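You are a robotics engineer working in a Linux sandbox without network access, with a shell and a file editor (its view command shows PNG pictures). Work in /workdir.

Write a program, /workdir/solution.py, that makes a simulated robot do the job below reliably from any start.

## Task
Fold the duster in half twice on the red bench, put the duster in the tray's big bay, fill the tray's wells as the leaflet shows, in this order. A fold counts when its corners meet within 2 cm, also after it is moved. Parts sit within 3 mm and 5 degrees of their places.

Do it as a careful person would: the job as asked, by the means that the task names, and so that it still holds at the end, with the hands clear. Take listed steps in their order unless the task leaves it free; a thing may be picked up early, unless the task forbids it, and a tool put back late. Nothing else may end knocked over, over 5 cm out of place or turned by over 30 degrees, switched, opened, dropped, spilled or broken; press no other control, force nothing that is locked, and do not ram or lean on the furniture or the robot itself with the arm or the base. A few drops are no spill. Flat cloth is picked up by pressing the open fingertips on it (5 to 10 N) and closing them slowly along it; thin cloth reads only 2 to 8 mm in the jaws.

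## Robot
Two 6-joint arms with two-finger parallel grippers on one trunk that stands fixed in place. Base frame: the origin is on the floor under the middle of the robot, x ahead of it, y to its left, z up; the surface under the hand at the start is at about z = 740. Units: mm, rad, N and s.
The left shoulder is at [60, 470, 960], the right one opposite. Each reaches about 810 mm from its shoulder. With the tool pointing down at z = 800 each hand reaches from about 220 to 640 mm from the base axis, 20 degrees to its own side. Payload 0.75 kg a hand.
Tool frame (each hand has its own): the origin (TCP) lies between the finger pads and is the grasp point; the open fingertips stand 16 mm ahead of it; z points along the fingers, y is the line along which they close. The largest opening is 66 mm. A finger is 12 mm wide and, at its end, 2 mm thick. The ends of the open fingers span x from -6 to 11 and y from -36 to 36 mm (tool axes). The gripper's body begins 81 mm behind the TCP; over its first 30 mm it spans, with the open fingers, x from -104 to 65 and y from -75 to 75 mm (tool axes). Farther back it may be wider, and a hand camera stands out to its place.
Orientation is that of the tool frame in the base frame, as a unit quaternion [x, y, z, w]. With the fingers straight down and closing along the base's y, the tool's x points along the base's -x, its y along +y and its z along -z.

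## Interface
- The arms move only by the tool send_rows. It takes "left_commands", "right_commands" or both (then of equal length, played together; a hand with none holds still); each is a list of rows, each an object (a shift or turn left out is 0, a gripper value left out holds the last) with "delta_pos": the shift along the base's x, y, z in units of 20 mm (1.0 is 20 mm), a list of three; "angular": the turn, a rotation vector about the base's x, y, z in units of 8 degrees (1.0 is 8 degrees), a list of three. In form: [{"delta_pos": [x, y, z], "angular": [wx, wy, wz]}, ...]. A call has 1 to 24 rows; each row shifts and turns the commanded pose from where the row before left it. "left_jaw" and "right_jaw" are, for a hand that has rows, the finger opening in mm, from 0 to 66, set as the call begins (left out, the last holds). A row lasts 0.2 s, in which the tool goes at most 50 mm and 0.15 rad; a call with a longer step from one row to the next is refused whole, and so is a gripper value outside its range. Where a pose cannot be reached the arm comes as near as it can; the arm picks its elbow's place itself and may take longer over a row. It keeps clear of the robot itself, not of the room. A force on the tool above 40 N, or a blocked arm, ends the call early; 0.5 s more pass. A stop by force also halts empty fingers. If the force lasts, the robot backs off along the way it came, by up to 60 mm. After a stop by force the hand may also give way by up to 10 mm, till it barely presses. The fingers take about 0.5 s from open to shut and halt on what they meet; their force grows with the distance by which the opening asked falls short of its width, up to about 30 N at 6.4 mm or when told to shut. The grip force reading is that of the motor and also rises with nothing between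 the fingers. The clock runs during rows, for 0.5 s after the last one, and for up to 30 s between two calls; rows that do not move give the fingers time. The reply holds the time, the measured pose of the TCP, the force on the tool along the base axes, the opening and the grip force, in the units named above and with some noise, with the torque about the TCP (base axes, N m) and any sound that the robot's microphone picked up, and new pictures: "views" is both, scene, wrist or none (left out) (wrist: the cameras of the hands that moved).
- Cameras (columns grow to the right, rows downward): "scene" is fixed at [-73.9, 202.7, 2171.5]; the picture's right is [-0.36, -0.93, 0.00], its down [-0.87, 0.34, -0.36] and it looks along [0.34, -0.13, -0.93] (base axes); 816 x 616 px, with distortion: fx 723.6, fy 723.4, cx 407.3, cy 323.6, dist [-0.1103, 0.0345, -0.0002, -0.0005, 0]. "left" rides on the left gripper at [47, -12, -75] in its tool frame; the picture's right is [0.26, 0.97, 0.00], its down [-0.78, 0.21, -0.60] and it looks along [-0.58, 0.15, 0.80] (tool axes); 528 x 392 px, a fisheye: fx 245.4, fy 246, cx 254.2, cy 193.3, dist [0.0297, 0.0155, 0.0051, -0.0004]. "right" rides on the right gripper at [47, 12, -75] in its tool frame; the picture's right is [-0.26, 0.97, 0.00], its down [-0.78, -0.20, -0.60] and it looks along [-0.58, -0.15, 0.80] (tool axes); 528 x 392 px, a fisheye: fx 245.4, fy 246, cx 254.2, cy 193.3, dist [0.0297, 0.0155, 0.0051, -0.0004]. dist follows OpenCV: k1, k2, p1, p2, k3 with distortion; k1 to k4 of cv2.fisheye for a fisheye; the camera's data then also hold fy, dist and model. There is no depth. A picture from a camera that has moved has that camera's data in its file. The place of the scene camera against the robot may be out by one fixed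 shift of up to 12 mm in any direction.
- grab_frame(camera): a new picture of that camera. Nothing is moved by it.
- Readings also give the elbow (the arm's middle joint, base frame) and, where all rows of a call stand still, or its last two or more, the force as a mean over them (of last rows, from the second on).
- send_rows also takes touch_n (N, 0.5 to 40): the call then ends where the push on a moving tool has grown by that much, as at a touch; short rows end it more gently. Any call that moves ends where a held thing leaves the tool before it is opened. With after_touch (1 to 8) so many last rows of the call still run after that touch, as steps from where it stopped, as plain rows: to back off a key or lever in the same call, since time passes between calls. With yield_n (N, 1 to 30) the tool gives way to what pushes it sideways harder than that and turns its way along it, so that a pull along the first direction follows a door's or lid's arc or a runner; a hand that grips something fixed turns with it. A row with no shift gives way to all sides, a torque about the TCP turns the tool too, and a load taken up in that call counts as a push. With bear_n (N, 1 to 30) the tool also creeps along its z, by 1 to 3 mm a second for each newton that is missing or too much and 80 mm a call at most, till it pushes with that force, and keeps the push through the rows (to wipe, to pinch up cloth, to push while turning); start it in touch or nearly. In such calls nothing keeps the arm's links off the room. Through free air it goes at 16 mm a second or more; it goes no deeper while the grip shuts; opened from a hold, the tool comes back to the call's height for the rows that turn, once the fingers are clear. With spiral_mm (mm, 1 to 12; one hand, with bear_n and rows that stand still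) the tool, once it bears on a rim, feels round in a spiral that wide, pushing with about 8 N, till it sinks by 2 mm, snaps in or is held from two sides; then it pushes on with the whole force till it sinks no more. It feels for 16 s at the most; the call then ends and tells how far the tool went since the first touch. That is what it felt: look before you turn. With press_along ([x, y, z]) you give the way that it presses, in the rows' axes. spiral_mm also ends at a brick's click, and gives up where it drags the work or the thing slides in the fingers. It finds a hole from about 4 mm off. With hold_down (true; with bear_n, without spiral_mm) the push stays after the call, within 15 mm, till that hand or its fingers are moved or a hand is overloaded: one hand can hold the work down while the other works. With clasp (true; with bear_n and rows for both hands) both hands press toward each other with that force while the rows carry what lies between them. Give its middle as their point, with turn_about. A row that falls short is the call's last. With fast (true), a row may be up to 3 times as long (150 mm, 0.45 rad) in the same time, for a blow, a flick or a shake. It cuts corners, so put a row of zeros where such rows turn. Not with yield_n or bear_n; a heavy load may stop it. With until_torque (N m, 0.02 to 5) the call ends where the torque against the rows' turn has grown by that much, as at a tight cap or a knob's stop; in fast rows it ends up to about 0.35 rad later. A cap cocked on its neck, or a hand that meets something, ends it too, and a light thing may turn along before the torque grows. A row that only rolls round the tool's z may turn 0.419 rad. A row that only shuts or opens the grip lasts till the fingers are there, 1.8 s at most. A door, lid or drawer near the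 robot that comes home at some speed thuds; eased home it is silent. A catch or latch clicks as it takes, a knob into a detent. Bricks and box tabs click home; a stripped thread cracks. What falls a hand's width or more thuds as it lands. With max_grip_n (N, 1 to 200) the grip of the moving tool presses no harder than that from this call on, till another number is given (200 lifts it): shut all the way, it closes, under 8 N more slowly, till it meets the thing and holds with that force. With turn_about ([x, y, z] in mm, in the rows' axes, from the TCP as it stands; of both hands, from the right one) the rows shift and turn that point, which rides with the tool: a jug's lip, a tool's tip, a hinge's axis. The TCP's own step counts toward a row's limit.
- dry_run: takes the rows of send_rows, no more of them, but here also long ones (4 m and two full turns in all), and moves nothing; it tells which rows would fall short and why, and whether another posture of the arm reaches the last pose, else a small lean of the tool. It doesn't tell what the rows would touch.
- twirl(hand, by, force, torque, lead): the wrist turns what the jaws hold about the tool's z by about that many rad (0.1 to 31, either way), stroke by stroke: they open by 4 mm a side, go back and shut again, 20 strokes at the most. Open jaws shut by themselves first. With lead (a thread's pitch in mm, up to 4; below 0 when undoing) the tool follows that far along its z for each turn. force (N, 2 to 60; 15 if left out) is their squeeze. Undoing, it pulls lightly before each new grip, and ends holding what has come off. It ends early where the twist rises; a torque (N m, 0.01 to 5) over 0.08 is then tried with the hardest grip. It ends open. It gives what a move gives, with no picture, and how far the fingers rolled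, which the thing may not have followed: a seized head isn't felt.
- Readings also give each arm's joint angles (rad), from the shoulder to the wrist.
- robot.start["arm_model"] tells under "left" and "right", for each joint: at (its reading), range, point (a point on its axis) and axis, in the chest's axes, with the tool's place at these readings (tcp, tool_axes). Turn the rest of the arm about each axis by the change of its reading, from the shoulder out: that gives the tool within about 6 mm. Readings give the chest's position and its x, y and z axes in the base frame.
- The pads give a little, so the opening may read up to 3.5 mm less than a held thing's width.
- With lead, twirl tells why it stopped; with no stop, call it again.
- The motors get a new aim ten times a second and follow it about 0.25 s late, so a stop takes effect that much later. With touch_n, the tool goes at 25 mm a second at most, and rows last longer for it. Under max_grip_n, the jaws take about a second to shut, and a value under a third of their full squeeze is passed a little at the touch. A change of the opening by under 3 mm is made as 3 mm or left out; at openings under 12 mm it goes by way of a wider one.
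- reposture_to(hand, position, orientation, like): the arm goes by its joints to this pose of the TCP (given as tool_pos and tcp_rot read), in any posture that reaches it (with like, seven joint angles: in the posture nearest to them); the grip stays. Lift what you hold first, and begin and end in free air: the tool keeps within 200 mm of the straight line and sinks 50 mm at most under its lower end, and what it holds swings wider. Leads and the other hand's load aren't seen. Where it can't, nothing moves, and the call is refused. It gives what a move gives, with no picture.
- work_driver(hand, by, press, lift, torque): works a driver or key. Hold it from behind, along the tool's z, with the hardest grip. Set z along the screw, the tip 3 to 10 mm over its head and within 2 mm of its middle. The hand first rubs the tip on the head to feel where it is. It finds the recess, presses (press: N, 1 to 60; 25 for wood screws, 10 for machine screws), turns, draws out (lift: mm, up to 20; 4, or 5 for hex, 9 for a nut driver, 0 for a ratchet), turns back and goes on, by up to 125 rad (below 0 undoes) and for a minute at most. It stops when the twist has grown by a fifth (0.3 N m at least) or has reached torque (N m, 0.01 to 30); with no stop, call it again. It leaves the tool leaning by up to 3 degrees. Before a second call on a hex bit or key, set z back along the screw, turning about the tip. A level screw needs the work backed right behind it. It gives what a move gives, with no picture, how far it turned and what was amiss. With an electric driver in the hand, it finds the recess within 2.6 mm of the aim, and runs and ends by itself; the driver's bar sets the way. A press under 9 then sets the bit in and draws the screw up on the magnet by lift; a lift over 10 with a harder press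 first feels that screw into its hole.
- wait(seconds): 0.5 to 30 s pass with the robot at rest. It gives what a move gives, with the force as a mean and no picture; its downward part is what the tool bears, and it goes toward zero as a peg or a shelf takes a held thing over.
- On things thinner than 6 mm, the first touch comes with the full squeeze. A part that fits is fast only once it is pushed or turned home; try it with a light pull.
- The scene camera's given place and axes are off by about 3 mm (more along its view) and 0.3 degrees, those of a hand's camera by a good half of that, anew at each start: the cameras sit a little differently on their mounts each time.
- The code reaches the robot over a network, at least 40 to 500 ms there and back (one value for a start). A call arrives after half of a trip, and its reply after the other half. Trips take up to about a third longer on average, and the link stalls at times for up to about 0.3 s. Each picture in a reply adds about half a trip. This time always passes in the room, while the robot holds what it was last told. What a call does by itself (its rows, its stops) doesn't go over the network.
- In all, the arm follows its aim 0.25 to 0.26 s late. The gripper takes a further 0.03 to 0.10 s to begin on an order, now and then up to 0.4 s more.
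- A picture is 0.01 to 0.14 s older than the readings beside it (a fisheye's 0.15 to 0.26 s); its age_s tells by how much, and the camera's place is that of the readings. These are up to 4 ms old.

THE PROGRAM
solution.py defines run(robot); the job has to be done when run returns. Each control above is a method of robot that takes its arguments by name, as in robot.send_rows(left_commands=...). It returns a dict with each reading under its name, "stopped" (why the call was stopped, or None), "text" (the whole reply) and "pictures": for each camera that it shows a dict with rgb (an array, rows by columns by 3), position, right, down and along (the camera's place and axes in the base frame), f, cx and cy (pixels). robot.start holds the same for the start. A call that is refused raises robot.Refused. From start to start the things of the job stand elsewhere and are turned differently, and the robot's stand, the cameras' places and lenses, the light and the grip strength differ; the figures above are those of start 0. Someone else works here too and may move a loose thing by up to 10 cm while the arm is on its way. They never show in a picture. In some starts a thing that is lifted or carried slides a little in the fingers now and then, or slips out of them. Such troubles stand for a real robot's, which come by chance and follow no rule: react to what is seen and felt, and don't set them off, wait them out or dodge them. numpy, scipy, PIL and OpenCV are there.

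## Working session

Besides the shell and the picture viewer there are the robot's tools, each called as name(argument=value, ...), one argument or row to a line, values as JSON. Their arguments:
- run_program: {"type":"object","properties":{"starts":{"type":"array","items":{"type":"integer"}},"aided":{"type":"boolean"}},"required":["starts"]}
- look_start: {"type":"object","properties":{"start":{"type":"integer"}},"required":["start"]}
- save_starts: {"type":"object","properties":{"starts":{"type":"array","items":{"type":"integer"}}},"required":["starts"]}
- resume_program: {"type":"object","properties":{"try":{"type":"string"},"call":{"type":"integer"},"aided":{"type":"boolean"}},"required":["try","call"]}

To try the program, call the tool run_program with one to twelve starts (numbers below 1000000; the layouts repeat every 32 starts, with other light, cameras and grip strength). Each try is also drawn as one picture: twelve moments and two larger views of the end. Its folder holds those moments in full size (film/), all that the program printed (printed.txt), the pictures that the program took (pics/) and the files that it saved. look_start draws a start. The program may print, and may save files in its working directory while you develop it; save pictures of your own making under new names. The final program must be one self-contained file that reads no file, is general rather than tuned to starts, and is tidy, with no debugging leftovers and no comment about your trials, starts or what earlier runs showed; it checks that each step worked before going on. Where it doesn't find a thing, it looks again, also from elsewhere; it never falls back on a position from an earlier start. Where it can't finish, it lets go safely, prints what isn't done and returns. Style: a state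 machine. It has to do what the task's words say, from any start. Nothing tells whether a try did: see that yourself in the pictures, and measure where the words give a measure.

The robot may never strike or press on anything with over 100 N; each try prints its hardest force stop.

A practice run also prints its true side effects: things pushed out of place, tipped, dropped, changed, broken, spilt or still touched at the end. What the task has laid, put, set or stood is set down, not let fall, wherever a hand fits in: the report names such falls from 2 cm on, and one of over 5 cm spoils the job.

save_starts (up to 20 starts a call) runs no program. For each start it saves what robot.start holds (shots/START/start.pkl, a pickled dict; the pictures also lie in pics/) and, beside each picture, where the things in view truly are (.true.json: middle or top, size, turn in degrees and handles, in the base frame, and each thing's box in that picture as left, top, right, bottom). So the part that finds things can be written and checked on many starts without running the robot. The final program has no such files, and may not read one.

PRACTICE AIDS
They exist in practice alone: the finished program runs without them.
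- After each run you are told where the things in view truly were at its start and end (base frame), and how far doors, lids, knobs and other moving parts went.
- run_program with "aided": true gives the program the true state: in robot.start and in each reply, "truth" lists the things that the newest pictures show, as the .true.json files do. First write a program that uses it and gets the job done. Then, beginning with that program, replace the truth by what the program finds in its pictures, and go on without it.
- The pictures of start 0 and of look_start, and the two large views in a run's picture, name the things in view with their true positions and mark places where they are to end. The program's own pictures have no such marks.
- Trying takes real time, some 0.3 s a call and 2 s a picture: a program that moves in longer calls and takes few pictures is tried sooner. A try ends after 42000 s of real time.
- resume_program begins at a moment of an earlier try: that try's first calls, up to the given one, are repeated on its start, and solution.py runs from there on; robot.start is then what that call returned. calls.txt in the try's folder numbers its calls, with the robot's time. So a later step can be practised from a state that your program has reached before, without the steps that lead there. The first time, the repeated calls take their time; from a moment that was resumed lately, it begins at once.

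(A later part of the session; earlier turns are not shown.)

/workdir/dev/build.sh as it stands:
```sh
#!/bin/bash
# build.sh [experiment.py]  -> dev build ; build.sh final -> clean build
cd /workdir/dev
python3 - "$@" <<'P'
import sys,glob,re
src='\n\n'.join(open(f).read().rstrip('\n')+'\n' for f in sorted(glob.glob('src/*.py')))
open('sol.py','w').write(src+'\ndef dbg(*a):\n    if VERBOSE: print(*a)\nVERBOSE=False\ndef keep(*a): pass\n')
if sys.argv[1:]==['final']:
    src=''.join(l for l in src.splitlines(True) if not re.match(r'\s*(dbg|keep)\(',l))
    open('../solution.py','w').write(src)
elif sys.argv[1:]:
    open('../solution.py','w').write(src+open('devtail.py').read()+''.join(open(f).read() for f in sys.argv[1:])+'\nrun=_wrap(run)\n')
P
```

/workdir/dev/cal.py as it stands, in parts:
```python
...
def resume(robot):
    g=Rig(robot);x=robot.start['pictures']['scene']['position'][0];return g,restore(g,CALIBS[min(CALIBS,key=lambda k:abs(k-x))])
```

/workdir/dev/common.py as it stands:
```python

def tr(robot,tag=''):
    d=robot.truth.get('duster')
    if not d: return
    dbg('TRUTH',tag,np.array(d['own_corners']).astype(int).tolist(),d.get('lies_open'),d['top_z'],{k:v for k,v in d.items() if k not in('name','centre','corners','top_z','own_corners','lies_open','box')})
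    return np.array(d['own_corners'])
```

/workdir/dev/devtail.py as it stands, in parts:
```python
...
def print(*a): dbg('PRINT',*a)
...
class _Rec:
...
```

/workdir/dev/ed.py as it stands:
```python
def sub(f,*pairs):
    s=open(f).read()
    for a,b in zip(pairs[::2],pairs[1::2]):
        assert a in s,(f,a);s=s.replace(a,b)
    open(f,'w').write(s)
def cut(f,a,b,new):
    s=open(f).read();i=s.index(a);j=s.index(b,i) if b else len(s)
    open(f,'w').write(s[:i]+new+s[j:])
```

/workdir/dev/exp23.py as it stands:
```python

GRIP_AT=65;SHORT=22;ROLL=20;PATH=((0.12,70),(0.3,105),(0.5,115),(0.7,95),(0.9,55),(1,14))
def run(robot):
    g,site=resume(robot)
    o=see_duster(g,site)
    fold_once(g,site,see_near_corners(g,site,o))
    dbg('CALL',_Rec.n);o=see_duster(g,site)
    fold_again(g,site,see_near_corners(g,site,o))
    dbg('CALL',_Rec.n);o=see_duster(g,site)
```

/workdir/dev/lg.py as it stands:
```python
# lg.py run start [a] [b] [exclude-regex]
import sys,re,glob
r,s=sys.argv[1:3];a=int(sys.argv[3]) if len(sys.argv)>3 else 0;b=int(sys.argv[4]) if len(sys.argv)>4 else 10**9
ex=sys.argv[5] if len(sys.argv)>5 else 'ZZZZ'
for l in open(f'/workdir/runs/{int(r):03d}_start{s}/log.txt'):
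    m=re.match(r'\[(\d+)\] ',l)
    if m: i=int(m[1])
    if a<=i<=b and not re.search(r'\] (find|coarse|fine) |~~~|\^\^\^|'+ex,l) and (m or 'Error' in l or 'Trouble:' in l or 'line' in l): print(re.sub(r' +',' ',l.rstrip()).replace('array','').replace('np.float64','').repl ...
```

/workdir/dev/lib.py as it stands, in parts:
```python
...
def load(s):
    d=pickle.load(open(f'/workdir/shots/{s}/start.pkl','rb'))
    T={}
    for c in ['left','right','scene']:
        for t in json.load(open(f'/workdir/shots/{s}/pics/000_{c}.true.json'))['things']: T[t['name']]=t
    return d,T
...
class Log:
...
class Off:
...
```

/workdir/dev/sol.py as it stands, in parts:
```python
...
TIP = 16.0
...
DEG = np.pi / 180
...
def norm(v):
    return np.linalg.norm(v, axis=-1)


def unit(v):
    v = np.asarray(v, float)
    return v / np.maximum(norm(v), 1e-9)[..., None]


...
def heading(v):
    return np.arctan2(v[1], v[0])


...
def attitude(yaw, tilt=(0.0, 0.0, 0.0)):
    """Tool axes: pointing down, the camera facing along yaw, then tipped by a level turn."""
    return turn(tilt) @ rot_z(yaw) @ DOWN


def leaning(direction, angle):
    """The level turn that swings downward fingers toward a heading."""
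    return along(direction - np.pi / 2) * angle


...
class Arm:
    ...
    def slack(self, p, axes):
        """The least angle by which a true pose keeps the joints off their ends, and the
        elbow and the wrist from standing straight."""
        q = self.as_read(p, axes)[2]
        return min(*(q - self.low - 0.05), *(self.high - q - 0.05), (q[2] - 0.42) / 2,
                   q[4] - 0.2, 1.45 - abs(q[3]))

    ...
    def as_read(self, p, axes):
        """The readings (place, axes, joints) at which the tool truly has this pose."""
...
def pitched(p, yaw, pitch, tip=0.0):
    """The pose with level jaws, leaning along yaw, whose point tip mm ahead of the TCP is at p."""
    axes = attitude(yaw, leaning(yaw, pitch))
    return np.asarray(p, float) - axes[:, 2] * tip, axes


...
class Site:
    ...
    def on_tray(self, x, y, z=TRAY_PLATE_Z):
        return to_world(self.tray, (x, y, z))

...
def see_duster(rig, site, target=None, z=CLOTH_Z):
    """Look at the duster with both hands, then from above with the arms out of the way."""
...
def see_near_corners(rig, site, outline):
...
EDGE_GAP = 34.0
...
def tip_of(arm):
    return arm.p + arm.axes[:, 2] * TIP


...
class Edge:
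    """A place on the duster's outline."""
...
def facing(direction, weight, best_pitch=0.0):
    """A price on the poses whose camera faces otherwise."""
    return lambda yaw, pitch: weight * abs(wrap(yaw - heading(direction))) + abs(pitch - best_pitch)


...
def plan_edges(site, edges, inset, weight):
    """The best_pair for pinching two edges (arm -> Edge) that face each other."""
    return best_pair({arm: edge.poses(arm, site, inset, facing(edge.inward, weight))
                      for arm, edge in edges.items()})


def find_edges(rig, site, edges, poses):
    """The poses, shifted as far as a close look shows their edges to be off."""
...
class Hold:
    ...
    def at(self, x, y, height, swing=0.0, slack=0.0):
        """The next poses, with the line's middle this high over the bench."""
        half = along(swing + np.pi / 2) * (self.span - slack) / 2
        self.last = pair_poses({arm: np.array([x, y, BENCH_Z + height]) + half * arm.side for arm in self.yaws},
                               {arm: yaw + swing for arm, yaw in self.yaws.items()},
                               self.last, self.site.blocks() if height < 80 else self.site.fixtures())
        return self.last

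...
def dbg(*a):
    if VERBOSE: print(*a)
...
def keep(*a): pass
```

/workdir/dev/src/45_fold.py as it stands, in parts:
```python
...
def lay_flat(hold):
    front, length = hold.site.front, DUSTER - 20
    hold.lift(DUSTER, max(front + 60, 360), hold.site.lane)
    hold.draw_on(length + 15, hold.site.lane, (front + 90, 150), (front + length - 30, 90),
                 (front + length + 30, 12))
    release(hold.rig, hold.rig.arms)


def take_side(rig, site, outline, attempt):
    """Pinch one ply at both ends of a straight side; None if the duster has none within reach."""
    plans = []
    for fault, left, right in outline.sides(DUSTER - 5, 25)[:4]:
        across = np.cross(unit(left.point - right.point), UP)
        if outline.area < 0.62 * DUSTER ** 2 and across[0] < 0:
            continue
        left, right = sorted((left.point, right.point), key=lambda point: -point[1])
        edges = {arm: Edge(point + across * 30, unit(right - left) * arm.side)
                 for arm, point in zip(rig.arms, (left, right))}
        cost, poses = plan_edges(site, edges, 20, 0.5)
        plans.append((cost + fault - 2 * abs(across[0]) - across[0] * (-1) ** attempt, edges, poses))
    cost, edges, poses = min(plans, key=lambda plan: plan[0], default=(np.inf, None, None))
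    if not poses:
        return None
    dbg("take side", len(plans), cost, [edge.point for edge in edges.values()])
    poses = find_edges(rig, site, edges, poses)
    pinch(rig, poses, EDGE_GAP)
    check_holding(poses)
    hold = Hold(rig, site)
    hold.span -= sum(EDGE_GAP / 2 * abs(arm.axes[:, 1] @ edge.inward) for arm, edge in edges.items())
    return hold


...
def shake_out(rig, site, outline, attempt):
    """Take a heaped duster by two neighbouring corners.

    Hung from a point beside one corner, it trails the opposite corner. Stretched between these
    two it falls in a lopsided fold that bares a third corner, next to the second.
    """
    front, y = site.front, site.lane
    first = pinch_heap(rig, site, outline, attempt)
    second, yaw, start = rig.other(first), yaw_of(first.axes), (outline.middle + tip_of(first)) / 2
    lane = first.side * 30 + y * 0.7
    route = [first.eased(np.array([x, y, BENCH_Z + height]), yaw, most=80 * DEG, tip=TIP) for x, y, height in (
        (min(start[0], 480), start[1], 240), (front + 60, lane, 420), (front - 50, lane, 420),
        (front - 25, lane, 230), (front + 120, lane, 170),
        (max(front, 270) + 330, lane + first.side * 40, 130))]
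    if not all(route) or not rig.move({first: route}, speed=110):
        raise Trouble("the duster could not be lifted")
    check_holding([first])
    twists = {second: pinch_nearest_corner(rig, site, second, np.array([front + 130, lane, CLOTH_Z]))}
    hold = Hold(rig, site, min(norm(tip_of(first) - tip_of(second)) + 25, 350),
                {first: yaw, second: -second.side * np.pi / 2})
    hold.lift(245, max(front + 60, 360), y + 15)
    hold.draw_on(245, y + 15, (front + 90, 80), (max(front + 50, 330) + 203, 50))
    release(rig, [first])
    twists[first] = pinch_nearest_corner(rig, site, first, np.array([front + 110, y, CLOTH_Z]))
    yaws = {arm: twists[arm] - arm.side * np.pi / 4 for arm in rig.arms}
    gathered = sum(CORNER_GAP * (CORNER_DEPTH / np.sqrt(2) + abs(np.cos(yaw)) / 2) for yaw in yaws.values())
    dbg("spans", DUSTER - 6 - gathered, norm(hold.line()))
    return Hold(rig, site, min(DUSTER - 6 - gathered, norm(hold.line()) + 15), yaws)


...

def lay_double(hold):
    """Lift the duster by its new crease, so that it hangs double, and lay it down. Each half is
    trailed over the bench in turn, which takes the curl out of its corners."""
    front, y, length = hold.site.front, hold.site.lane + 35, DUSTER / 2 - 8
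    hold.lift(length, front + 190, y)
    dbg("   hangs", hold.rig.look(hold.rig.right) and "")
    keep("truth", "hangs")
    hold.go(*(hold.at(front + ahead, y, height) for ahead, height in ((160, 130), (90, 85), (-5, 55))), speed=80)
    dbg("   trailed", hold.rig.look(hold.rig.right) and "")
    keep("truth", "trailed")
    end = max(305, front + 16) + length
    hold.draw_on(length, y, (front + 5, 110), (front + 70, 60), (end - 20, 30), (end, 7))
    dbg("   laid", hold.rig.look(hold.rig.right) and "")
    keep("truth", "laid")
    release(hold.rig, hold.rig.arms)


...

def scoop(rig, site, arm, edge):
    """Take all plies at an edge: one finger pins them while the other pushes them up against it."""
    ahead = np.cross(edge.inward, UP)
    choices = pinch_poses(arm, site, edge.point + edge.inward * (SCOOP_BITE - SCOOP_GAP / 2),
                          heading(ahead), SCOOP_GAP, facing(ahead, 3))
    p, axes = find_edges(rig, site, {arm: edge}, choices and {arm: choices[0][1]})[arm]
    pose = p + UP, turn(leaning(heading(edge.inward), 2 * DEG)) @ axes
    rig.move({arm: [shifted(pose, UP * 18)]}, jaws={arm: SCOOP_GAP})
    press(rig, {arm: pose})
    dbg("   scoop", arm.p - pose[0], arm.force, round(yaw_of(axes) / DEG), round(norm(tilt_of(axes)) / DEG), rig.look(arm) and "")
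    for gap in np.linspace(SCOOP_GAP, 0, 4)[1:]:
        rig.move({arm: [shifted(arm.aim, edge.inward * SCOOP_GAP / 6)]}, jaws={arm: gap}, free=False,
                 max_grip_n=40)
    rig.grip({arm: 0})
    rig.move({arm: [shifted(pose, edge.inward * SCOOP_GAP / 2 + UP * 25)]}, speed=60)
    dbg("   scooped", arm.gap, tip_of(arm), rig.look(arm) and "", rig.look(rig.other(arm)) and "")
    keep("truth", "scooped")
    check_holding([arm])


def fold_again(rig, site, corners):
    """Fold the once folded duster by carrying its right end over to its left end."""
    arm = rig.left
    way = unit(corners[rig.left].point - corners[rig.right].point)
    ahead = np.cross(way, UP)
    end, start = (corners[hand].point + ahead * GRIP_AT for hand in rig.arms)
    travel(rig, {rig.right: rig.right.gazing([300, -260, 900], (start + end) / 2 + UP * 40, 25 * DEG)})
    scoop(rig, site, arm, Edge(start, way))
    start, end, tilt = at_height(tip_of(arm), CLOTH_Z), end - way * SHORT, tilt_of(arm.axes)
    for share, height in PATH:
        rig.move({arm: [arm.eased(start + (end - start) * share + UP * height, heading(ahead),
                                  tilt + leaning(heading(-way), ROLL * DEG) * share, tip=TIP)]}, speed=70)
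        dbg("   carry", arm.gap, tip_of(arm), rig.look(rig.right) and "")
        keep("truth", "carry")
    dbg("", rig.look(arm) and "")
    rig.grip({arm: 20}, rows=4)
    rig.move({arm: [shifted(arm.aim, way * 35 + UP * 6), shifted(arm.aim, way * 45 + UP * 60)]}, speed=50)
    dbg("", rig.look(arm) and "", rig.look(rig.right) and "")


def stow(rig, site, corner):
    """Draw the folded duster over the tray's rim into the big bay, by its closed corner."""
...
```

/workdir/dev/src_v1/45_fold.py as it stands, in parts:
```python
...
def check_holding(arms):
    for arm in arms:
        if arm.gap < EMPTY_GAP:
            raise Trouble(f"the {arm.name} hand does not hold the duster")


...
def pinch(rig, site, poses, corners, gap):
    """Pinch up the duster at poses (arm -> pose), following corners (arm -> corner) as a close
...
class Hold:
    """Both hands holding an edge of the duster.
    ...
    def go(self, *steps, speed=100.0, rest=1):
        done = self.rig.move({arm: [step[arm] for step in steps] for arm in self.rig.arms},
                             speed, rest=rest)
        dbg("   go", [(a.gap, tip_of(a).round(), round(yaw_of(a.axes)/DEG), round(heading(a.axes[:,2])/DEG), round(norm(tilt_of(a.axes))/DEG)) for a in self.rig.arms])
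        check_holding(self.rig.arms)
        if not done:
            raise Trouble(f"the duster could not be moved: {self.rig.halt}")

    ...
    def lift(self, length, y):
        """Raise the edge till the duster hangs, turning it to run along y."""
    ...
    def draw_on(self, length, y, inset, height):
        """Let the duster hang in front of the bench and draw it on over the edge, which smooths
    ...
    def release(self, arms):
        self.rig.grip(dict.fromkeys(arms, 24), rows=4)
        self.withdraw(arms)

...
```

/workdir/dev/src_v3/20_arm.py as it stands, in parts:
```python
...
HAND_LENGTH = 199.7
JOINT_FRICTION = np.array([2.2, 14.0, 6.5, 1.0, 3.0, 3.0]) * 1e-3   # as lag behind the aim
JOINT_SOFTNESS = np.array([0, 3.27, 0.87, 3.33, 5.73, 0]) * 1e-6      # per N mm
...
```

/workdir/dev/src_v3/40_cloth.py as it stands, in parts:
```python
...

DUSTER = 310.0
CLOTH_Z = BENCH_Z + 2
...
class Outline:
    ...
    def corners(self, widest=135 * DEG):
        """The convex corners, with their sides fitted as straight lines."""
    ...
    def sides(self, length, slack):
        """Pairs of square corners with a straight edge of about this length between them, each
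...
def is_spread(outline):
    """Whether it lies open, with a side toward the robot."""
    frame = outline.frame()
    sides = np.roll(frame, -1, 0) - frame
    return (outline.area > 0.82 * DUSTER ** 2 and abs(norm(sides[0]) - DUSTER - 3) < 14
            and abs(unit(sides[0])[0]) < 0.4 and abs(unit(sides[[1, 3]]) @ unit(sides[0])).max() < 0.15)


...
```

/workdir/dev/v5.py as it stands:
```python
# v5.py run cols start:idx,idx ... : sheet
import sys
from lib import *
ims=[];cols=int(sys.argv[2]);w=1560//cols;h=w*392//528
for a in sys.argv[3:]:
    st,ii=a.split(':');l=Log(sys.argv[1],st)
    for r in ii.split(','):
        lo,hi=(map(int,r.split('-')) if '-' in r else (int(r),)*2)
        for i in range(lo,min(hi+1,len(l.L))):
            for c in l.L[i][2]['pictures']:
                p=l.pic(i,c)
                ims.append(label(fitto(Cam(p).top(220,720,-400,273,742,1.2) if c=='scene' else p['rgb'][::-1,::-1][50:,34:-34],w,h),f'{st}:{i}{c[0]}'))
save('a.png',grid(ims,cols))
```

View /workdir/tmp/a.png

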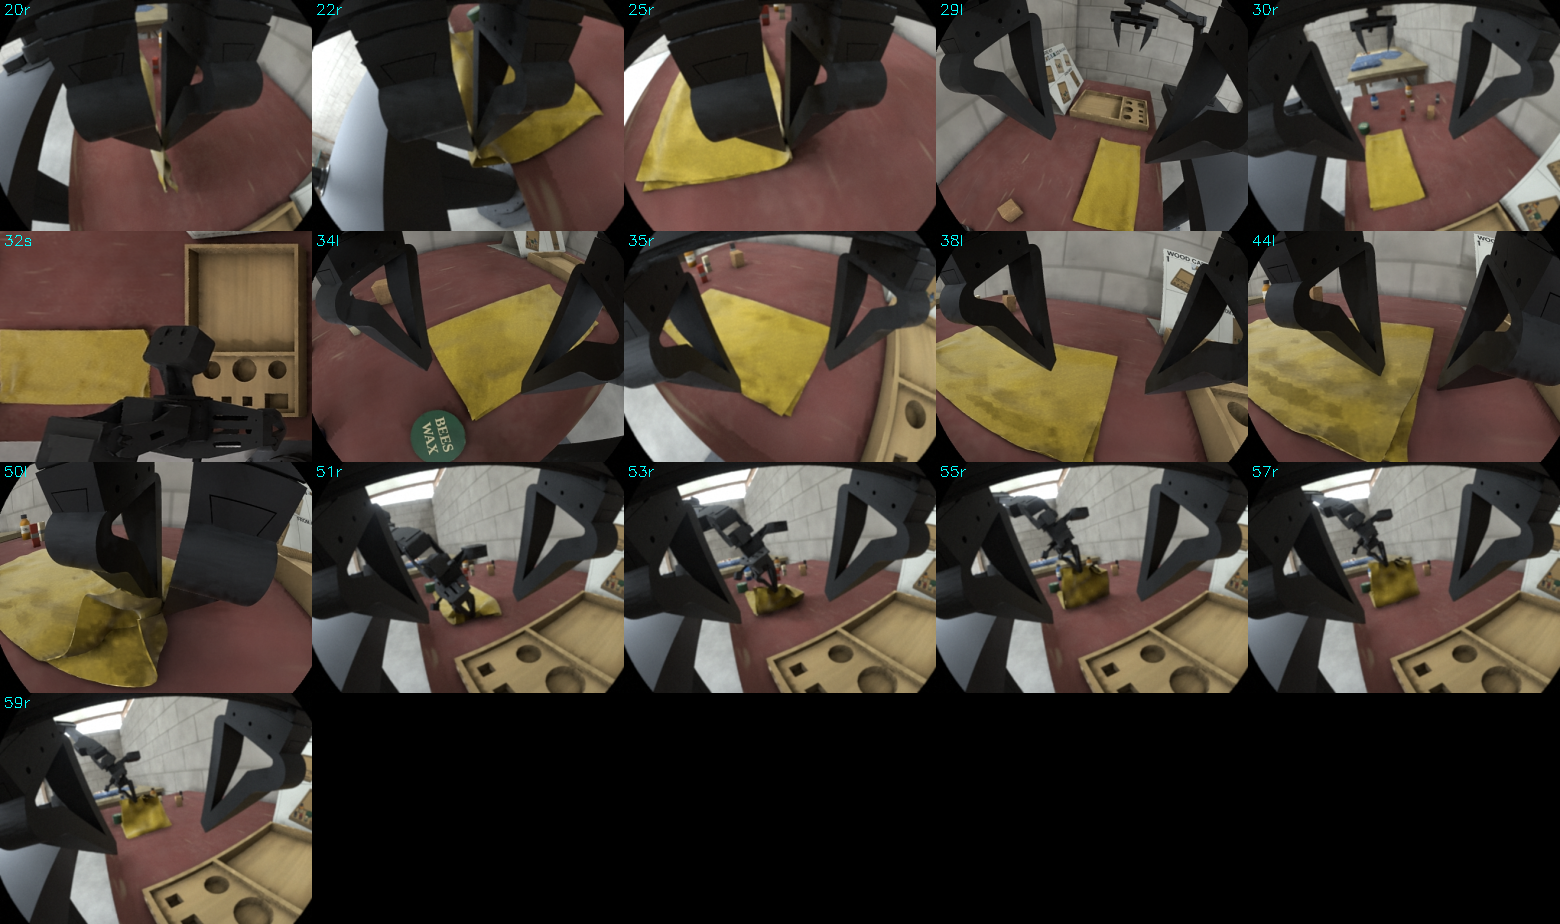

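```bash
cd /workdir/dev; ./build.sh; cat > t5.py <<'E'
from lib import *
from sol import *
o=Off(43,24,cal=14);g=o.rig;site=o.site;L,R=g.arms
for i in (39,40,41,42,43,45,46,47,48,49):
    o.at(i);print(i,L.joints,tip_of(L),L.force)
for x in (380,430):
 for y in (-80,-60,-40,-20,0,150,200,250):
  print(x,y,[(p,round(float(L.slack(*pitched([x,y,742],0,p*DEG,TIP))),2),round(float(L.as_read(*pitched([x,y,742],0,p*DEG,TIP))[2][1]),2)) for p in (0,7,14,21,28,35,42)])
E
python3 t5.py
```

```text
39 [-1.17  1.18  0.58  0.41  1.19 -1.35] [382.45 -73.88 766.22] [-7.3 15.4  3.3]
40 [-1.18  1.19  0.59  0.41  1.15 -1.37] [382.67 -79.15 759.18] [-3.99 10.11  6.11]
41 [-1.18  1.19  0.59  0.41  1.15 -1.37] [382.67 -79.15 759.18] [-3.3  7.   6. ]
42 [-1.18  1.19  0.61  0.41  1.13 -1.38] [380.91 -75.53 750.  ] [-1.8  5.3  5.7]
43 [-1.18  1.19  0.63  0.43  1.12 -1.38] [379.65 -73.22 742.98] [-0.4 -3.2 14.1]
45 [-1.18  1.16  0.71  0.44  1.08 -1.4 ] [379.45 -68.42 743.22] [  4.2 -13.6   9.7]
46 [-1.17  1.12  0.79  0.45  1.04 -1.42] [379.62 -62.33 743.48] [ 1.9 -9.   9.7]
47 [-1.17  1.09  0.84  0.45  1.01 -1.43] [379.43 -57.07 743.59] [  3.9 -11.8   9.6]
48 [-1.17  1.09  0.84  0.45  1.01 -1.43] [379.43 -57.07 743.59] [  3.85 -11.92  10.31]
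49 [-1.16  1.09  0.85  0.43  1.06 -1.4 ] [377.26 -45.65 743.88] [ 0.4 -1.4  1.3]
380 -80 [(0, -0.2, 1.37), (7, -0.2, 1.37), (14, -0.21, 1.38), (21, -0.11, 1.28), (28, -0.03, 1.21), (35, -0.01, 1.18), (42, -0.0, 1.18)]
380 -60 [(0, -0.2, 1.37), (7, -0.2, 1.37), (14, -0.01, 1.18), (21, 0.05, 1.12), (28, 0.08, 1.09), (35, 0.09, 1.08), (42, 0.09, 1.09)]
380 -40 [(0, -0.09, 1.26), (7, 0.04, 1.14), (14, 0.1, 1.07), (21, 0.14, 1.03), (28, 0.16, 1.01), (35, 0.17, 1.0), (42, 0.16, 1.01)]
380 -20 [(0, 0.06, 1.11), (7, 0.14, 1.04), (14, 0.19, 0.99), (21, 0.22, 0.96), (28, 0.23, 0.94), (35, 0.23, 0.94), (42, 0.22, 0.95)]
380 0 [(0, 0.15, 1.02), (7, 0.21, 0.96), (14, 0.25, 0.92), (21, 0.28, 0.89), (28, 0.29, 0.88), (35, 0.29, 0.88), (42, 0.27, 0.9)]
380 150 [(0, 0.52, 0.65), (7, 0.44, 0.61), (14, 0.33, 0.59), (21, 0.26, 0.57), (28, 0.24, 0.57), (35, 0.28, 0.59), (42, 0.07, 0.62)]
380 200 [(0, 0.48, 0.57), (7, 0.35, 0.53), (14, 0.23, 0.51), (21, 0.16, 0.5), (28, 0.15, 0.5), (35, 0.08, 0.52), (42, -0.15, 0.56)]
380 250 [(0, 0.41, 0.51), (7, 0.27, 0.47), (14, 0.14, 0.44), (21, 0.06, 0.43), (28, 0.08, 0.44), (35, -0.2, 0.46), (42, -0.41, 0.51)]
430 -80 [(0, -0.2, 1.37), (7, -0.2, 1.37), (14, -0.21, 1.38), (21, -0.22, 1.39), (28, -0.24, 1.41), (35, -0.2, 1.37), (42, -0.13, 1.3)]
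430 -60 [(0, -0.2, 1.37), (7, -0.2, 1.37), (14, -0.21, 1.38), (21, -0.22, 1.39), (28, -0.05, 1.22), (35, -0.01, 1.18), (42, 0.0, 1.17)]
430 -40 [(0, -0.2, 1.37), (7, -0.2, 1.37), (14, -0.09, 1.26), (21, 0.02, 1.16), (28, 0.06, 1.11), (35, 0.09, 1.09), (42, 0.09, 1.08)]
430 -20 [(0, -0.2, 1.37), (7, -0.05, 1.22), (14, 0.06, 1.11), (21, 0.11, 1.06), (28, 0.15, 1.02), (35, 0.16, 1.01), (42, 0.16, 1.01)]
430 0 [(0, -0.04, 1.21), (7, 0.08, 1.1), (14, 0.15, 1.03), (21, 0.19, 0.98), (28, 0.21, 0.96), (35, 0.22, 0.95), (42, 0.22, 0.96)]
430 150 [(0, 0.43, 0.75), (7, 0.47, 0.7), (14, 0.39, 0.66), (21, 0.29, 0.64), (28, 0.24, 0.63), (35, 0.25, 0.64), (42, 0.08, 0.66)]
430 200 [(0, 0.51, 0.67), (7, 0.43, 0.62), (14, 0.29, 0.59), (21, 0.19, 0.57), (28, 0.14, 0.56), (35, 0.15, 0.57), (42, -0.15, 0.6)]
430 250 [(0, 0.51, 0.6), (7, 0.35, 0.56), (14, 0.21, 0.52), (21, 0.1, 0.5), (28, 0.06, 0.5), (35, -0.13, 0.52), (42, -0.42, 0.55)]
```

```bash
cd /workdir/dev; cat > t6.py <<'E'
from lib import *
for st in (8,6,9,7,0):
    l=Log(40,st);T={}
    for n,k,r in l.L:
        t=r.get('truth') or []
        for x in (t['things'] if isinstance(t,dict) else t): T[x['name']]=x
    print(st,T['red bench']['centre'][0]-350 if 'centre' in T['red bench'] else T['red bench'],[(n[:4],int(v['centre'][0]),int(v['centre'][1])) for n,v in T.items() if 'centre' in v and n[:3] in('oil','soa','bee','bla','cre','cor') or n.startswith('red f')])
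A=[]
for s in range(32):
    d,T=load(s);f=T['red bench']['centre'][0]-350
    P=np.array([v['centre'][:2] for n,v in T.items() if n[:3] in('oil','soa','bee','bla','cre','cor') or n.startswith('red f')])
    a=(P[:,0]<f+430)&(P[:,1]<305);b=a|(P[:,0]<f+260)&(P[:,1]<365+(f-240)*.4)
    A.append((s,int(f),int(T['red bench']['centre'][1]),len(P),int(a.sum()),int(b.sum()),int(P[:,1].min()),int(P[:,1].max()),int(P[:,0].max())))
print(A)
E
python3 t6.py
```

```text
8 {'name': 'red bench', 'top': [590.0, -50.0, 740.0], 'size': [1280.0, 680.0], 'yaw': -90.0} [('oil ', 400, 338), ('bees', 615, 340), ('soap', 370, 473), ('blac', 311, 340), ('red ', 492, 340), ('crea', 696, 381), ('cork', 433, 421)]
6 {'name': 'red bench', 'top': [590.0, -100.0, 740.0], 'size': [1280.0, 680.0], 'yaw': -90.0} [('oil ', 542, 347), ('bees', 397, 419), ('soap', 637, 338), ('blac', 494, 419), ('red ', 577, 418), ('crea', 458, 339), ('cork', 355, 339)]
9 {'name': 'red bench', 'top': [690.0, -50.0, 740.0], 'size': [1280.0, 680.0], 'yaw': -90.0} [('oil ', 394, 420), ('bees', 654, 422), ('soap', 434, 341), ('blac', 552, 441), ('red ', 491, 404), ('crea', 694, 355), ('cork', 588, 355)]
7 {'name': 'red bench', 'top': [590.0, -100.0, 740.0], 'size': [1280.0, 680.0], 'yaw': -90.0} [('oil ', 466, 359), ('bees', 398, 399), ('soap', 475, 440), ('blac', 355, 478), ('red ', 578, 376), ('crea', 318, 339), ('cork', 652, 320)]
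0 {'name': 'red bench', 'top': [590.0, 0.0, 740.0], 'size': [1280.0, 680.0], 'yaw': -90.0} [('oil ', 639, 394), ('bees', 538, 336), ('soap', 447, 315), ('blac', 384, 401), ('red ', 318, 324), ('crea', 546, 432), ('cork', 712, 349)]Traceback (most recent call last):
  File "/workdir/dev/t6.py", line 10, in <module>
    d,T=load(s);f=T['red bench']['centre'][0]-350
                  ~~~~~~~~~~~~~~^^^^^^^^^^
KeyError: 'centre'
```

```bash
cd /workdir/dev; sed -i "s/T\['red bench'\]\['centre'\]/T['red bench']['top']/g; 2,7d" t6.py; python3 t6.py
```

```text
[(0, 240, 0, 7, 2, 4, 193, 432, 712), (1, 240, 0, 7, 1, 2, 302, 535, 766), (2, 240, 0, 7, 3, 4, 137, 399, 761), (3, 240, -100, 7, 6, 6, 153, 301, 700), (4, 290, -100, 7, 5, 6, 132, 360, 621), (5, 290, 0, 7, 2, 2, 175, 504, 694), (6, 240, -100, 7, 6, 6, 51, 347, 561), (7, 240, -100, 7, 5, 6, 83, 359, 652), (8, 240, -50, 7, 4, 5, 167, 473, 670), (9, 340, -50, 7, 4, 6, 84, 404, 706), (10, 240, 0, 7, 2, 2, 176, 516, 689), (11, 240, -100, 7, 6, 6, 158, 376, 667), (12, 240, 0, 7, 5, 6, 203, 469, 645), (13, 240, -100, 7, 4, 4, 95, 378, 626), (14, 240, -100, 7, 6, 6, 20, 398, 585), (15, 240, 0, 7, 2, 4, 254, 452, 726), (16, 240, 0, 7, 2, 3, 247, 506, 727), (17, 240, -150, 7, 5, 7, 59, 358, 652), (18, 290, -50, 7, 4, 4, 143, 464, 758), (19, 240, -100, 7, 6, 6, 82, 424, 613), (20, 240, 0, 7, 2, 3, 165, 500, 674), (21, 290, -50, 7, 6, 6, 79, 390, 707), (22, 240, 50, 7, 0, 1, 336, 487, 633), (23, 290, 0, 7, 3, 4, 181, 511, 738), (24, 240, 0, 7, 4, 4, 178, 505, 712), (25, 240, -50, 7, 4, 5, 147, 381, 612), (26, 240, 0, 6, 3, 3, 263, 425, 734), (27, 240, -100, 7, 4, 5, 41, 370, 584), (28, 240, 0, 7, 2, 4, 151, 392, 762), (29, 240, -100, 7, 5, 7, 122, 364, 604), (30, 240, 0, 7, 4, 4, 141, 462, 631), (31, 240, 0, 7, 3, 3, 144, 449, 688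)]
```

```bash
cd /workdir/dev; python3 - <<'E'
from ed import *
cut('src/45_fold.py','def lay_double','def scoop','''def strip_place(rig, site):
    """Where the once folded duster is to lie: the x of its open edge, and the y of its middle at
    which the left hand just reaches its right end."""
    x, shoulder = site.front + 25, rig.left.shoulder
    return x, shoulder[1] - np.sqrt(WRIST_REACH ** 2 - (x - shoulder[0]) ** 2) + DUSTER / 2 - 8


def fold_once(rig, site, corners):
    """Lift the spread duster by the middles of two edges, so that it hangs double, and lay it down.

    Each half is trailed over the bench in turn, which takes the curl out of its corners.
    """
    inward = unit(corners[rig.right].point - corners[rig.left].point)
    edges = {arm: Edge(corner.point + corner.ways[0] * DUSTER / 2, inward * arm.side)
             for arm, corner in corners.items()}
    pinch(rig, find_edges(rig, site, edges, plan_edges(site, edges, 16, 10)[1]), EDGE_GAP)
    check_holding(rig.arms)
    hold, front, length = Hold(rig, site), site.front, DUSTER / 2 - 8
    hold.lift(length, front + 190, site.lane)
    keep("truth", "hangs")
    hold.go(*(hold.at(front + ahead, site.lane, height) for ahead, height in ((160, 130), (90, 85), (-5, 55))),
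            speed=80)
    keep("truth", "trailed")
    x, y = strip_place(rig, site)
    hold.go(hold.at(front - 24, site.lane, length + 30))
    hold.draw_on(length, y, (front + 5, 110), (front + 70, 60), (x + length - 30, 30), (x + length - 10, 7))
    keep("truth", "laid")
    release(rig, rig.arms)


''')
sub('src/20_arm.py','JOINT_FRICTION =','WRIST_REACH = 560.0     # how far from the shoulder, seen from above, the wrist works well\nJOINT_FRICTION =')
sub('src/40_cloth.py','DUSTER = 310.0','DUSTER = 314.0','abs(norm(sides[0]) - DUSTER - 3) < 14','abs(norm(sides[0]) - DUSTER) < 14')
sub('src/45_fold.py','facing(ahead, 3))','facing(ahead, 3, 21 * DEG))','tilt + leaning(heading(-way), ROLL * DEG) * share','tilt * (1 - share / 2) + leaning(heading(-way), ROLL * DEG) * share','DUSTER - 6 - gathered','DUSTER - 10 - gathered','outline.sides(DUSTER - 5, 25)','outline.sides(DUSTER - 9, 25)','hold.site.front, DUSTER - 20','hold.site.front, DUSTER - 24')
sub('exp23.py','ROLL=20','ROLL=12')
E
./build.sh common.py cal.py exp23.py
```

```text
(no output)
```

resume_program(
  try="040_start6",
  call=328,
  aided=true,
)

```text
start 6: the program ran to its end; ended at 787 s after 58 calls; force stops 0; side effects: care cloth is still touched; picture: runs/044_start6/film.png
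truly, at the start (base frame, mm): duster middle [509.0, -80.0, 757.0], its own corners [[474.0, 30.0, 741.0], [503.0, -68.0, 741.0], [572.0, -231.0, 741.0], [477.0, -55.0, 748.0]], 26% lying open; red bench top [590.0, -100.0, 740.0], turned -90.0 degrees; tray's big bay top [531.0, -405.0, 748.0], turned -90.0 degrees; oil bottle middle [542.0, 347.0, 785.0], turned 70.0 degrees; beeswax tin middle [394.0, 71.0, 758.0], turned 31.0 degrees; soap bottle middle [561.0, 267.0, 785.0], turned -111.0 degrees; black filler stick middle [503.0, 169.0, 768.0], turned -102.0 degrees; red filler stick middle [324.0, 51.0, 768.0], turned 113.0 degrees; cream filler stick middle [348.0, 201.0, 768.0], turned 115.0 degrees; cork rubber middle [352.0, 289.0, 765.0], turned -64.0 degrees; wooden kit tray middle [468.0, -405.0, 756.0], turned -90.0 degrees
truly, at the end (base frame, mm): duster middle [326.0, 165.0, 753.0], its own corners [[282.0, 202.0, 829.0], [277.0, 210.0, 833.0], [258.0, 242.0, 741.0], [256.0, 242.0, 741.0]], 24% lying open; red bench top [590.0, -100.0, 740.0], turned -90.0 degrees; tray's big bay top [531.0, -405.0, 748.0], turned -90.0 degrees; oil bottle middle [542.0, 347.0, 785.0], turned 70.0 degrees; beeswax tin middle [397.0, 419.0, 758.0], turned -6.0 degrees; soap bottle middle [637.0, 338.0, 785.0], turned -94.0 degrees; black filler stick middle [494.0, 419.0, 768.0], turned -96.0 degrees; red filler stick middle [577.0, 418.0, 768.0], turned -145.0 degrees; cream filler stick middle [458.0, 339.0, 768.0], turned 162.0 degrees; cork rubber middle [355.0, 339.0, 765.0], turned -24.0 degrees; wooden kit tray middle [468.0, -405.0, 756.0], turned -90.0 degrees
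~~~~~~~^^^^^^^
TypeError: <run_path>.Arm.spell() argument after * must be an iterable, not NoneType
```

```bash
cd /workdir/dev; python3 lg.py 44 6 0 999 press; cat > t5.py <<'E'
from lib import *
from sol import *
o=Off(43,24,cal=14);g=o.rig;site=o.site;L,R=g.arms
for x,y,h in ((325,140,95),(325,195,55),(325,222,14),(325,267,74)):
  for roll in (-15,0,12):
    out=[]
    for p in (-7,0,7,14,21):
        ax=attitude(0,leaning(0,p*DEG)+leaning(-np.pi/2,roll*DEG));P=(np.array([x,y,742+h])-ax[:,2]*TIP,ax)
        out.append((p,round(float(L.slack(*P)),2),L.as_read(*P)[2][3:5].round(1).tolist()))
    print(x,y,h,roll,out)
E
python3 t5.py
```

```text
[5] see 0.90 [304.9 311.9] [(298,-106,94),(589,-81,100),(593,179,94),(282,196,94)]
[5] frame [[280.0,199.0],[298.0,-103.0],[590.0,-83.0],[597.0,189.0]]
[5] TRUTH [[601,-87,759],[303,-108,750],[288,197,741],[586,187,765]] 0.86 []
[7] near corner left [280.4 197.8 742. ] [ 0. -1.4 0. ] 4.29
[8] near corner right [ 297.2 -102.3 742. ] [-0.5 1. 0. ] 1.23
[11] edge left [-0.2 3.5 0. ]
[11] edge right [ 0.2 -3. 0. ]
[17] pinched [1.8,1.8] [([436.1,183.5,753.3]),([451.3,-79.2,750.6])]
[18] go [(1.8,([426.,177.,920.]),-90,6),(1.8,([426.,-88.,921.]),90,8)]
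[18] TRUTH hangs [[428,-116,777],[404,-98,778],[448,192,783],[457,188,780]] 0.11 [30. 10.]
[19] go [(1.8,([231.,178.,801.]),-93,30),(1.8,([231.,-88.,801.]),94,31)]
[19] TRUTH trailed [[356,-115,743],[339,-109,741],[341,197,747],[349,194,757]] 0.40 [18. 13.]
[20] go [(1.8,([211.,179.,916.]),-89,9),(1.8,([210.,-89.,914.]),89,11)]
[21] go [(1.8,([211.,228.,919.]),-90,7),(1.8,([211.,-37.,923.]),90,9)]
[22] go [(1.8,([398.,230.,749.]),-89,6),(1.8,([400.,-37.,750.]),91,8)]
[22] TRUTH laid [[264,-66,742],[263,-57,748],[263,251,741],[261,250,741]] 0.48 [11. 2.]
[24] CALL 26
[29] see 0.50 [163.5 317.8] [(259,-64,98),(407,-58,97),(411,247,95),(255,251,95)]
[29] frame [[254.0,255.0],[256.0,-62.0],[413.0,-57.0],[413.0,250.0]]
[29] TRUTH [[263,-66,742],[262,-56,749],[261,250,741],[259,250,741]] 0.49 [12. 2.]
[31] near corner left [254. 251.1 742. ] [-0. -4.3 0. ] 3.35
[32] near corner right [254.6 -61.8 742. ] [-1.1 0.4 0. ] 3.95
[35] edge left [-0. 0.5 0. ]
[39] scoop [-0. -0. 1.4] [-1.1 -1.9 10.5] 0 21
[46] scooped 1.80 [318.5 -33.2 759.7]
[46] TRUTH scooped [[279,-49,781],[274,-33,795],[258,242,742],[256,242,741]] 0.47 [22. 2.]
[48] carry 1.80 [318.7 1.4 810.3]
[48] TRUTH carry [[278,-8,832],[274,6,843],[258,242,742],[256,242,741]] 0.43 [18. 2.]
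[50] carry 1.80 [318.2 45.3 848.2]
[50] TRUTH carry [[278,36,870],[274,39,876],[258,242,742],[256,242,741]] 0.37 [8. 2.]
[52] carry 1.80 [319.5 97.1 857.3]
[52] TRUTH carry [[280,88,881],[276,94,888],[258,242,742],[256,242,741]] 0.31 [10. 2.]
[54] carry 1.80 [319.1 150.3 837.7]
[54] TRUTH carry [[281,142,863],[277,149,870],[258,242,742],[256,242,741]] 0.26 [11. 2.]
[56] carry 1.80 [318.9 204.4 797.9]
[56] TRUTH carry [[282,202,829],[277,210,833],[258,242,741],[256,242,741]] 0.24 [10. 2.]
[56] Traceback (most recent call last):
 File "solution.py",line 2439,in run
 File "solution.py",line 2474,in run
 File "solution.py",line 1585,in fold_again
 File "solution.py",line 422,in move
TypeError: <run_path>.Arm.spell() argument after * must be an iterable,not NoneType
325 140 95 -15 [(-7, 0.52, [-0.0, 1.3]), (0, 0.56, [0.1, 1.2]), (7, 0.59, [0.2, 1.1]), (14, 0.63, [0.3, 1.1]), (21, 0.66, [0.4, 1.0])]
325 140 95 0 [(-7, 0.62, [-0.2, 1.0]), (0, 0.66, [-0.1, 0.9]), (7, 0.64, [0.0, 0.8]), (14, 0.55, [0.2, 0.8]), (21, 0.49, [0.4, 0.7])]
325 140 95 12 [(-7, 0.65, [-0.4, 0.9]), (0, 0.52, [-0.3, 0.7]), (7, 0.4, [-0.2, 0.6]), (14, 0.28, [0.0, 0.5]), (21, 0.2, [0.3, 0.4])]
325 195 55 -15 [(-7, 0.64, [-0.0, 1.1]), (0, 0.68, [0.1, 1.0]), (7, 0.72, [0.2, 0.9]), (14, 0.67, [0.3, 0.9]), (21, 0.62, [0.5, 0.8])]
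325 195 55 0 [(-7, 0.67, [-0.2, 0.9]), (0, 0.55, [-0.1, 0.7]), (7, 0.44, [0.1, 0.6]), (14, 0.35, [0.2, 0.5]), (21, 0.29, [0.5, 0.5])]
325 195 55 12 [(-7, 0.51, [-0.4, 0.7]), (0, 0.36, [-0.4, 0.6]), (7, 0.22, [-0.2, 0.4]), (14, 0.08, [0.0, 0.3]), (21, -0.01, [0.5, 0.2])]
325 222 14 -15 [(-7, 0.61, [0.0, 1.0]), (0, 0.65, [0.1, 0.9]), (7, 0.58, [0.3, 0.8]), (14, 0.52, [0.4, 0.7]), (21, 0.48, [0.6, 0.7])]
325 222 14 0 [(-7, 0.53, [-0.2, 0.7]), (0, 0.4, [-0.1, 0.6]), (7, 0.28, [0.1, 0.5]), (14, 0.18, [0.3, 0.4]), (21, 0.14, [0.7, 0.3])]
325 222 14 12 [(-7, 0.38, [-0.5, 0.6]), (0, 0.22, [-0.5, 0.4]), (7, 0.06, [-0.4, 0.3]), (14, -0.09, [-0.0, 0.1]), (21, -0.14, [1.3, 0.1])]
325 267 74 -15 [(-7, 0.75, [0.0, 1.1]), (0, 0.76, [0.1, 1.0]), (7, 0.67, [0.2, 0.9]), (14, 0.59, [0.4, 0.8]), (21, 0.54, [0.6, 0.7])]
325 267 74 0 [(-7, 0.66, [-0.2, 0.9]), (0, 0.53, [-0.1, 0.7]), (7, 0.41, [0.0, 0.6]), (14, 0.3, [0.2, 0.5]), (21, 0.22, [0.5, 0.4])]
325 267 74 12 [(-7, 0.54, [-0.4, 0.7]), (0, 0.39, [-0.4, 0.6]), (7, 0.24, [-0.3, 0.4]), (14, 0.09, [-0.2, 0.3]), (21, -0.05, [0.3, 0.1])]
```

```bash
cd /workdir/dev; sed -i 's|tilt \* (1 - share / 2)|tilt * (1 - share)|' src/45_fold.py; cat > exp24.py <<'E'

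GRIP_AT=65;SHORT=24;ROLL=12;PATH=((0.12,70),(0.3,100),(0.5,110),(0.7,90),(0.9,50),(1,14))
def run(robot):
    g,site=resume(robot)
    o=see_duster(g,site)
    fold_again(g,site,see_near_corners(g,site,o))
    dbg('CALL',_Rec.n);o=see_duster(g,site)
    stow(g,site,max(o.corners(),key=lambda k:k.point[0]-k.point[1]))
    see_duster(g,site,site.on_tray(63,0),755)
E
./build.sh common.py cal.py exp24.py; sed -n '350,358p' ../runs/044_start6/calls.txt | cut -c1-150
```

```text
350 730.1 s send_rows
351 732.4 s send_rows
352 738.2 s send_rows
353 739.9 s send_rows
354 741.9 s send_rows
355 744.7 s send_rows
356 745.0 s grab_frame
357 745.3 s grab_frame
358 749.7 s send_rows
```

resume_program(
  try="044_start6",
  call=354,
  aided=true,
)

```text
start 6: the program ran to its end; ended at 853 s after 66 calls; force stops 0; side effects: none; picture: runs/045_start6/film.png
truly, at the start (base frame, mm): duster middle [509.0, -80.0, 757.0], its own corners [[474.0, 30.0, 741.0], [503.0, -68.0, 741.0], [572.0, -231.0, 741.0], [477.0, -55.0, 748.0]], 26% lying open; red bench top [590.0, -100.0, 740.0], turned -90.0 degrees; tray's big bay top [531.0, -405.0, 748.0], turned -90.0 degrees; oil bottle middle [542.0, 347.0, 785.0], turned 70.0 degrees; beeswax tin middle [394.0, 71.0, 758.0], turned 31.0 degrees; soap bottle middle [561.0, 267.0, 785.0], turned -111.0 degrees; black filler stick middle [503.0, 169.0, 768.0], turned -102.0 degrees; red filler stick middle [324.0, 51.0, 768.0], turned 113.0 degrees; cream filler stick middle [348.0, 201.0, 768.0], turned 115.0 degrees; cork rubber middle [352.0, 289.0, 765.0], turned -64.0 degrees; wooden kit tray middle [468.0, -405.0, 756.0], turned -90.0 degrees
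truly, at the end (base frame, mm): duster middle [555.0, -364.0, 756.0], its own corners [[610.0, -467.0, 749.0], [446.0, -326.0, 759.0], [437.0, -341.0, 750.0], [438.0, -342.0, 749.0]], 31% lying open; red bench top [590.0, -100.0, 740.0], turned -90.0 degrees; tray's big bay top [531.0, -405.0, 748.0], turned -90.0 degrees; oil bottle middle [542.0, 347.0, 785.0], turned 70.0 degrees; beeswax tin middle [397.0, 419.0, 758.0], turned -6.0 degrees; soap bottle middle [637.0, 338.0, 785.0], turned -94.0 degrees; black filler stick middle [494.0, 419.0, 768.0], turned -96.0 degrees; red filler stick middle [577.0, 418.0, 768.0], turned -145.0 degrees; cream filler stick middle [458.0, 339.0, 768.0], turned 162.0 degrees; cork rubber middle [355.0, 339.0, 765.0], turned -24.0 degrees; wooden kit tray middle [468.0, -405.0, 756.0], turned -90.0 degrees
```

```bash
cd /workdir/dev; python3 lg.py 45 6 9 999 'press |carry 1'; python3 v5.py 45 4 6:11-21,28,32-52
```

```text
[11] edge left [ 0. -1. 0.]
[14] scoop [0.4 0.1 1.4] [-1.6 2.7 10. ] 0 21
[21] scooped 1.80 [320.7 -29.7 757.7]
[21] TRUTH scooped [[267,-67,748],[279,-29,797],[258,243,742],[256,243,741]] 0.48 [63. 2.]
[23] TRUTH carry [[266,-67,747],[277,7,848],[258,243,742],[256,243,741]] 0.47 [2.]
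[25] TRUTH carry [[266,-67,747],[280,34,871],[258,243,742],[256,243,741]] 0.45 [2.]
[27] TRUTH carry [[267,-67,748],[282,86,885],[258,243,742],[256,243,741]] 0.42 [2.]
[29] TRUTH carry [[249,-38,757],[284,140,866],[258,243,742],[256,243,741]] 0.37 [2.]
[31] TRUTH carry [[227,-2,743],[287,199,836],[258,243,742],[256,243,741]] 0.35 [2.]
[33] TRUTH carry [[212,31,720],[290,229,803],[258,248,741],[256,247,741]] 0.34 [2.]
[34]
[38]
[38] CALL 41
[43] see 0.35 [170.1 271. ] [(248,-5,99),(406,248,96),(251,247,105)]
[43] frame [[253.0,250.0],[216.0,-27.0],[362.0,73.0],[411.0,250.0]]
[43] TRUTH [[212,31,719],[272,254,749],[258,248,741],[256,247,741]] 0.35 [17. 19. 2.]
[46] close look right [1.4 2.8 0. ] 101
[50] pressed [('r',122,43,([0.8,3.5,7.1]),([-4.,-4.,12.]),'')]
[52] pinched [2.1] [([249.7,16.6,755.7])]
[63] see 0.30 [167.5 258.9] [(626,-505,77),(641,-394,168),(633,-308,71),(611,-300,141),(526,-242,102),(453,-308,125),(430,-339,88)]
[63] frame [[421.0,-332.0],[625.0,-517.0],[640.0,-388.0],[531.0,-240.0]]
[63] TRUTH [[610,-467,749],[446,-326,759],[437,-341,750],[438,-342,749]] 0.31 [20. 20. 2.]
```

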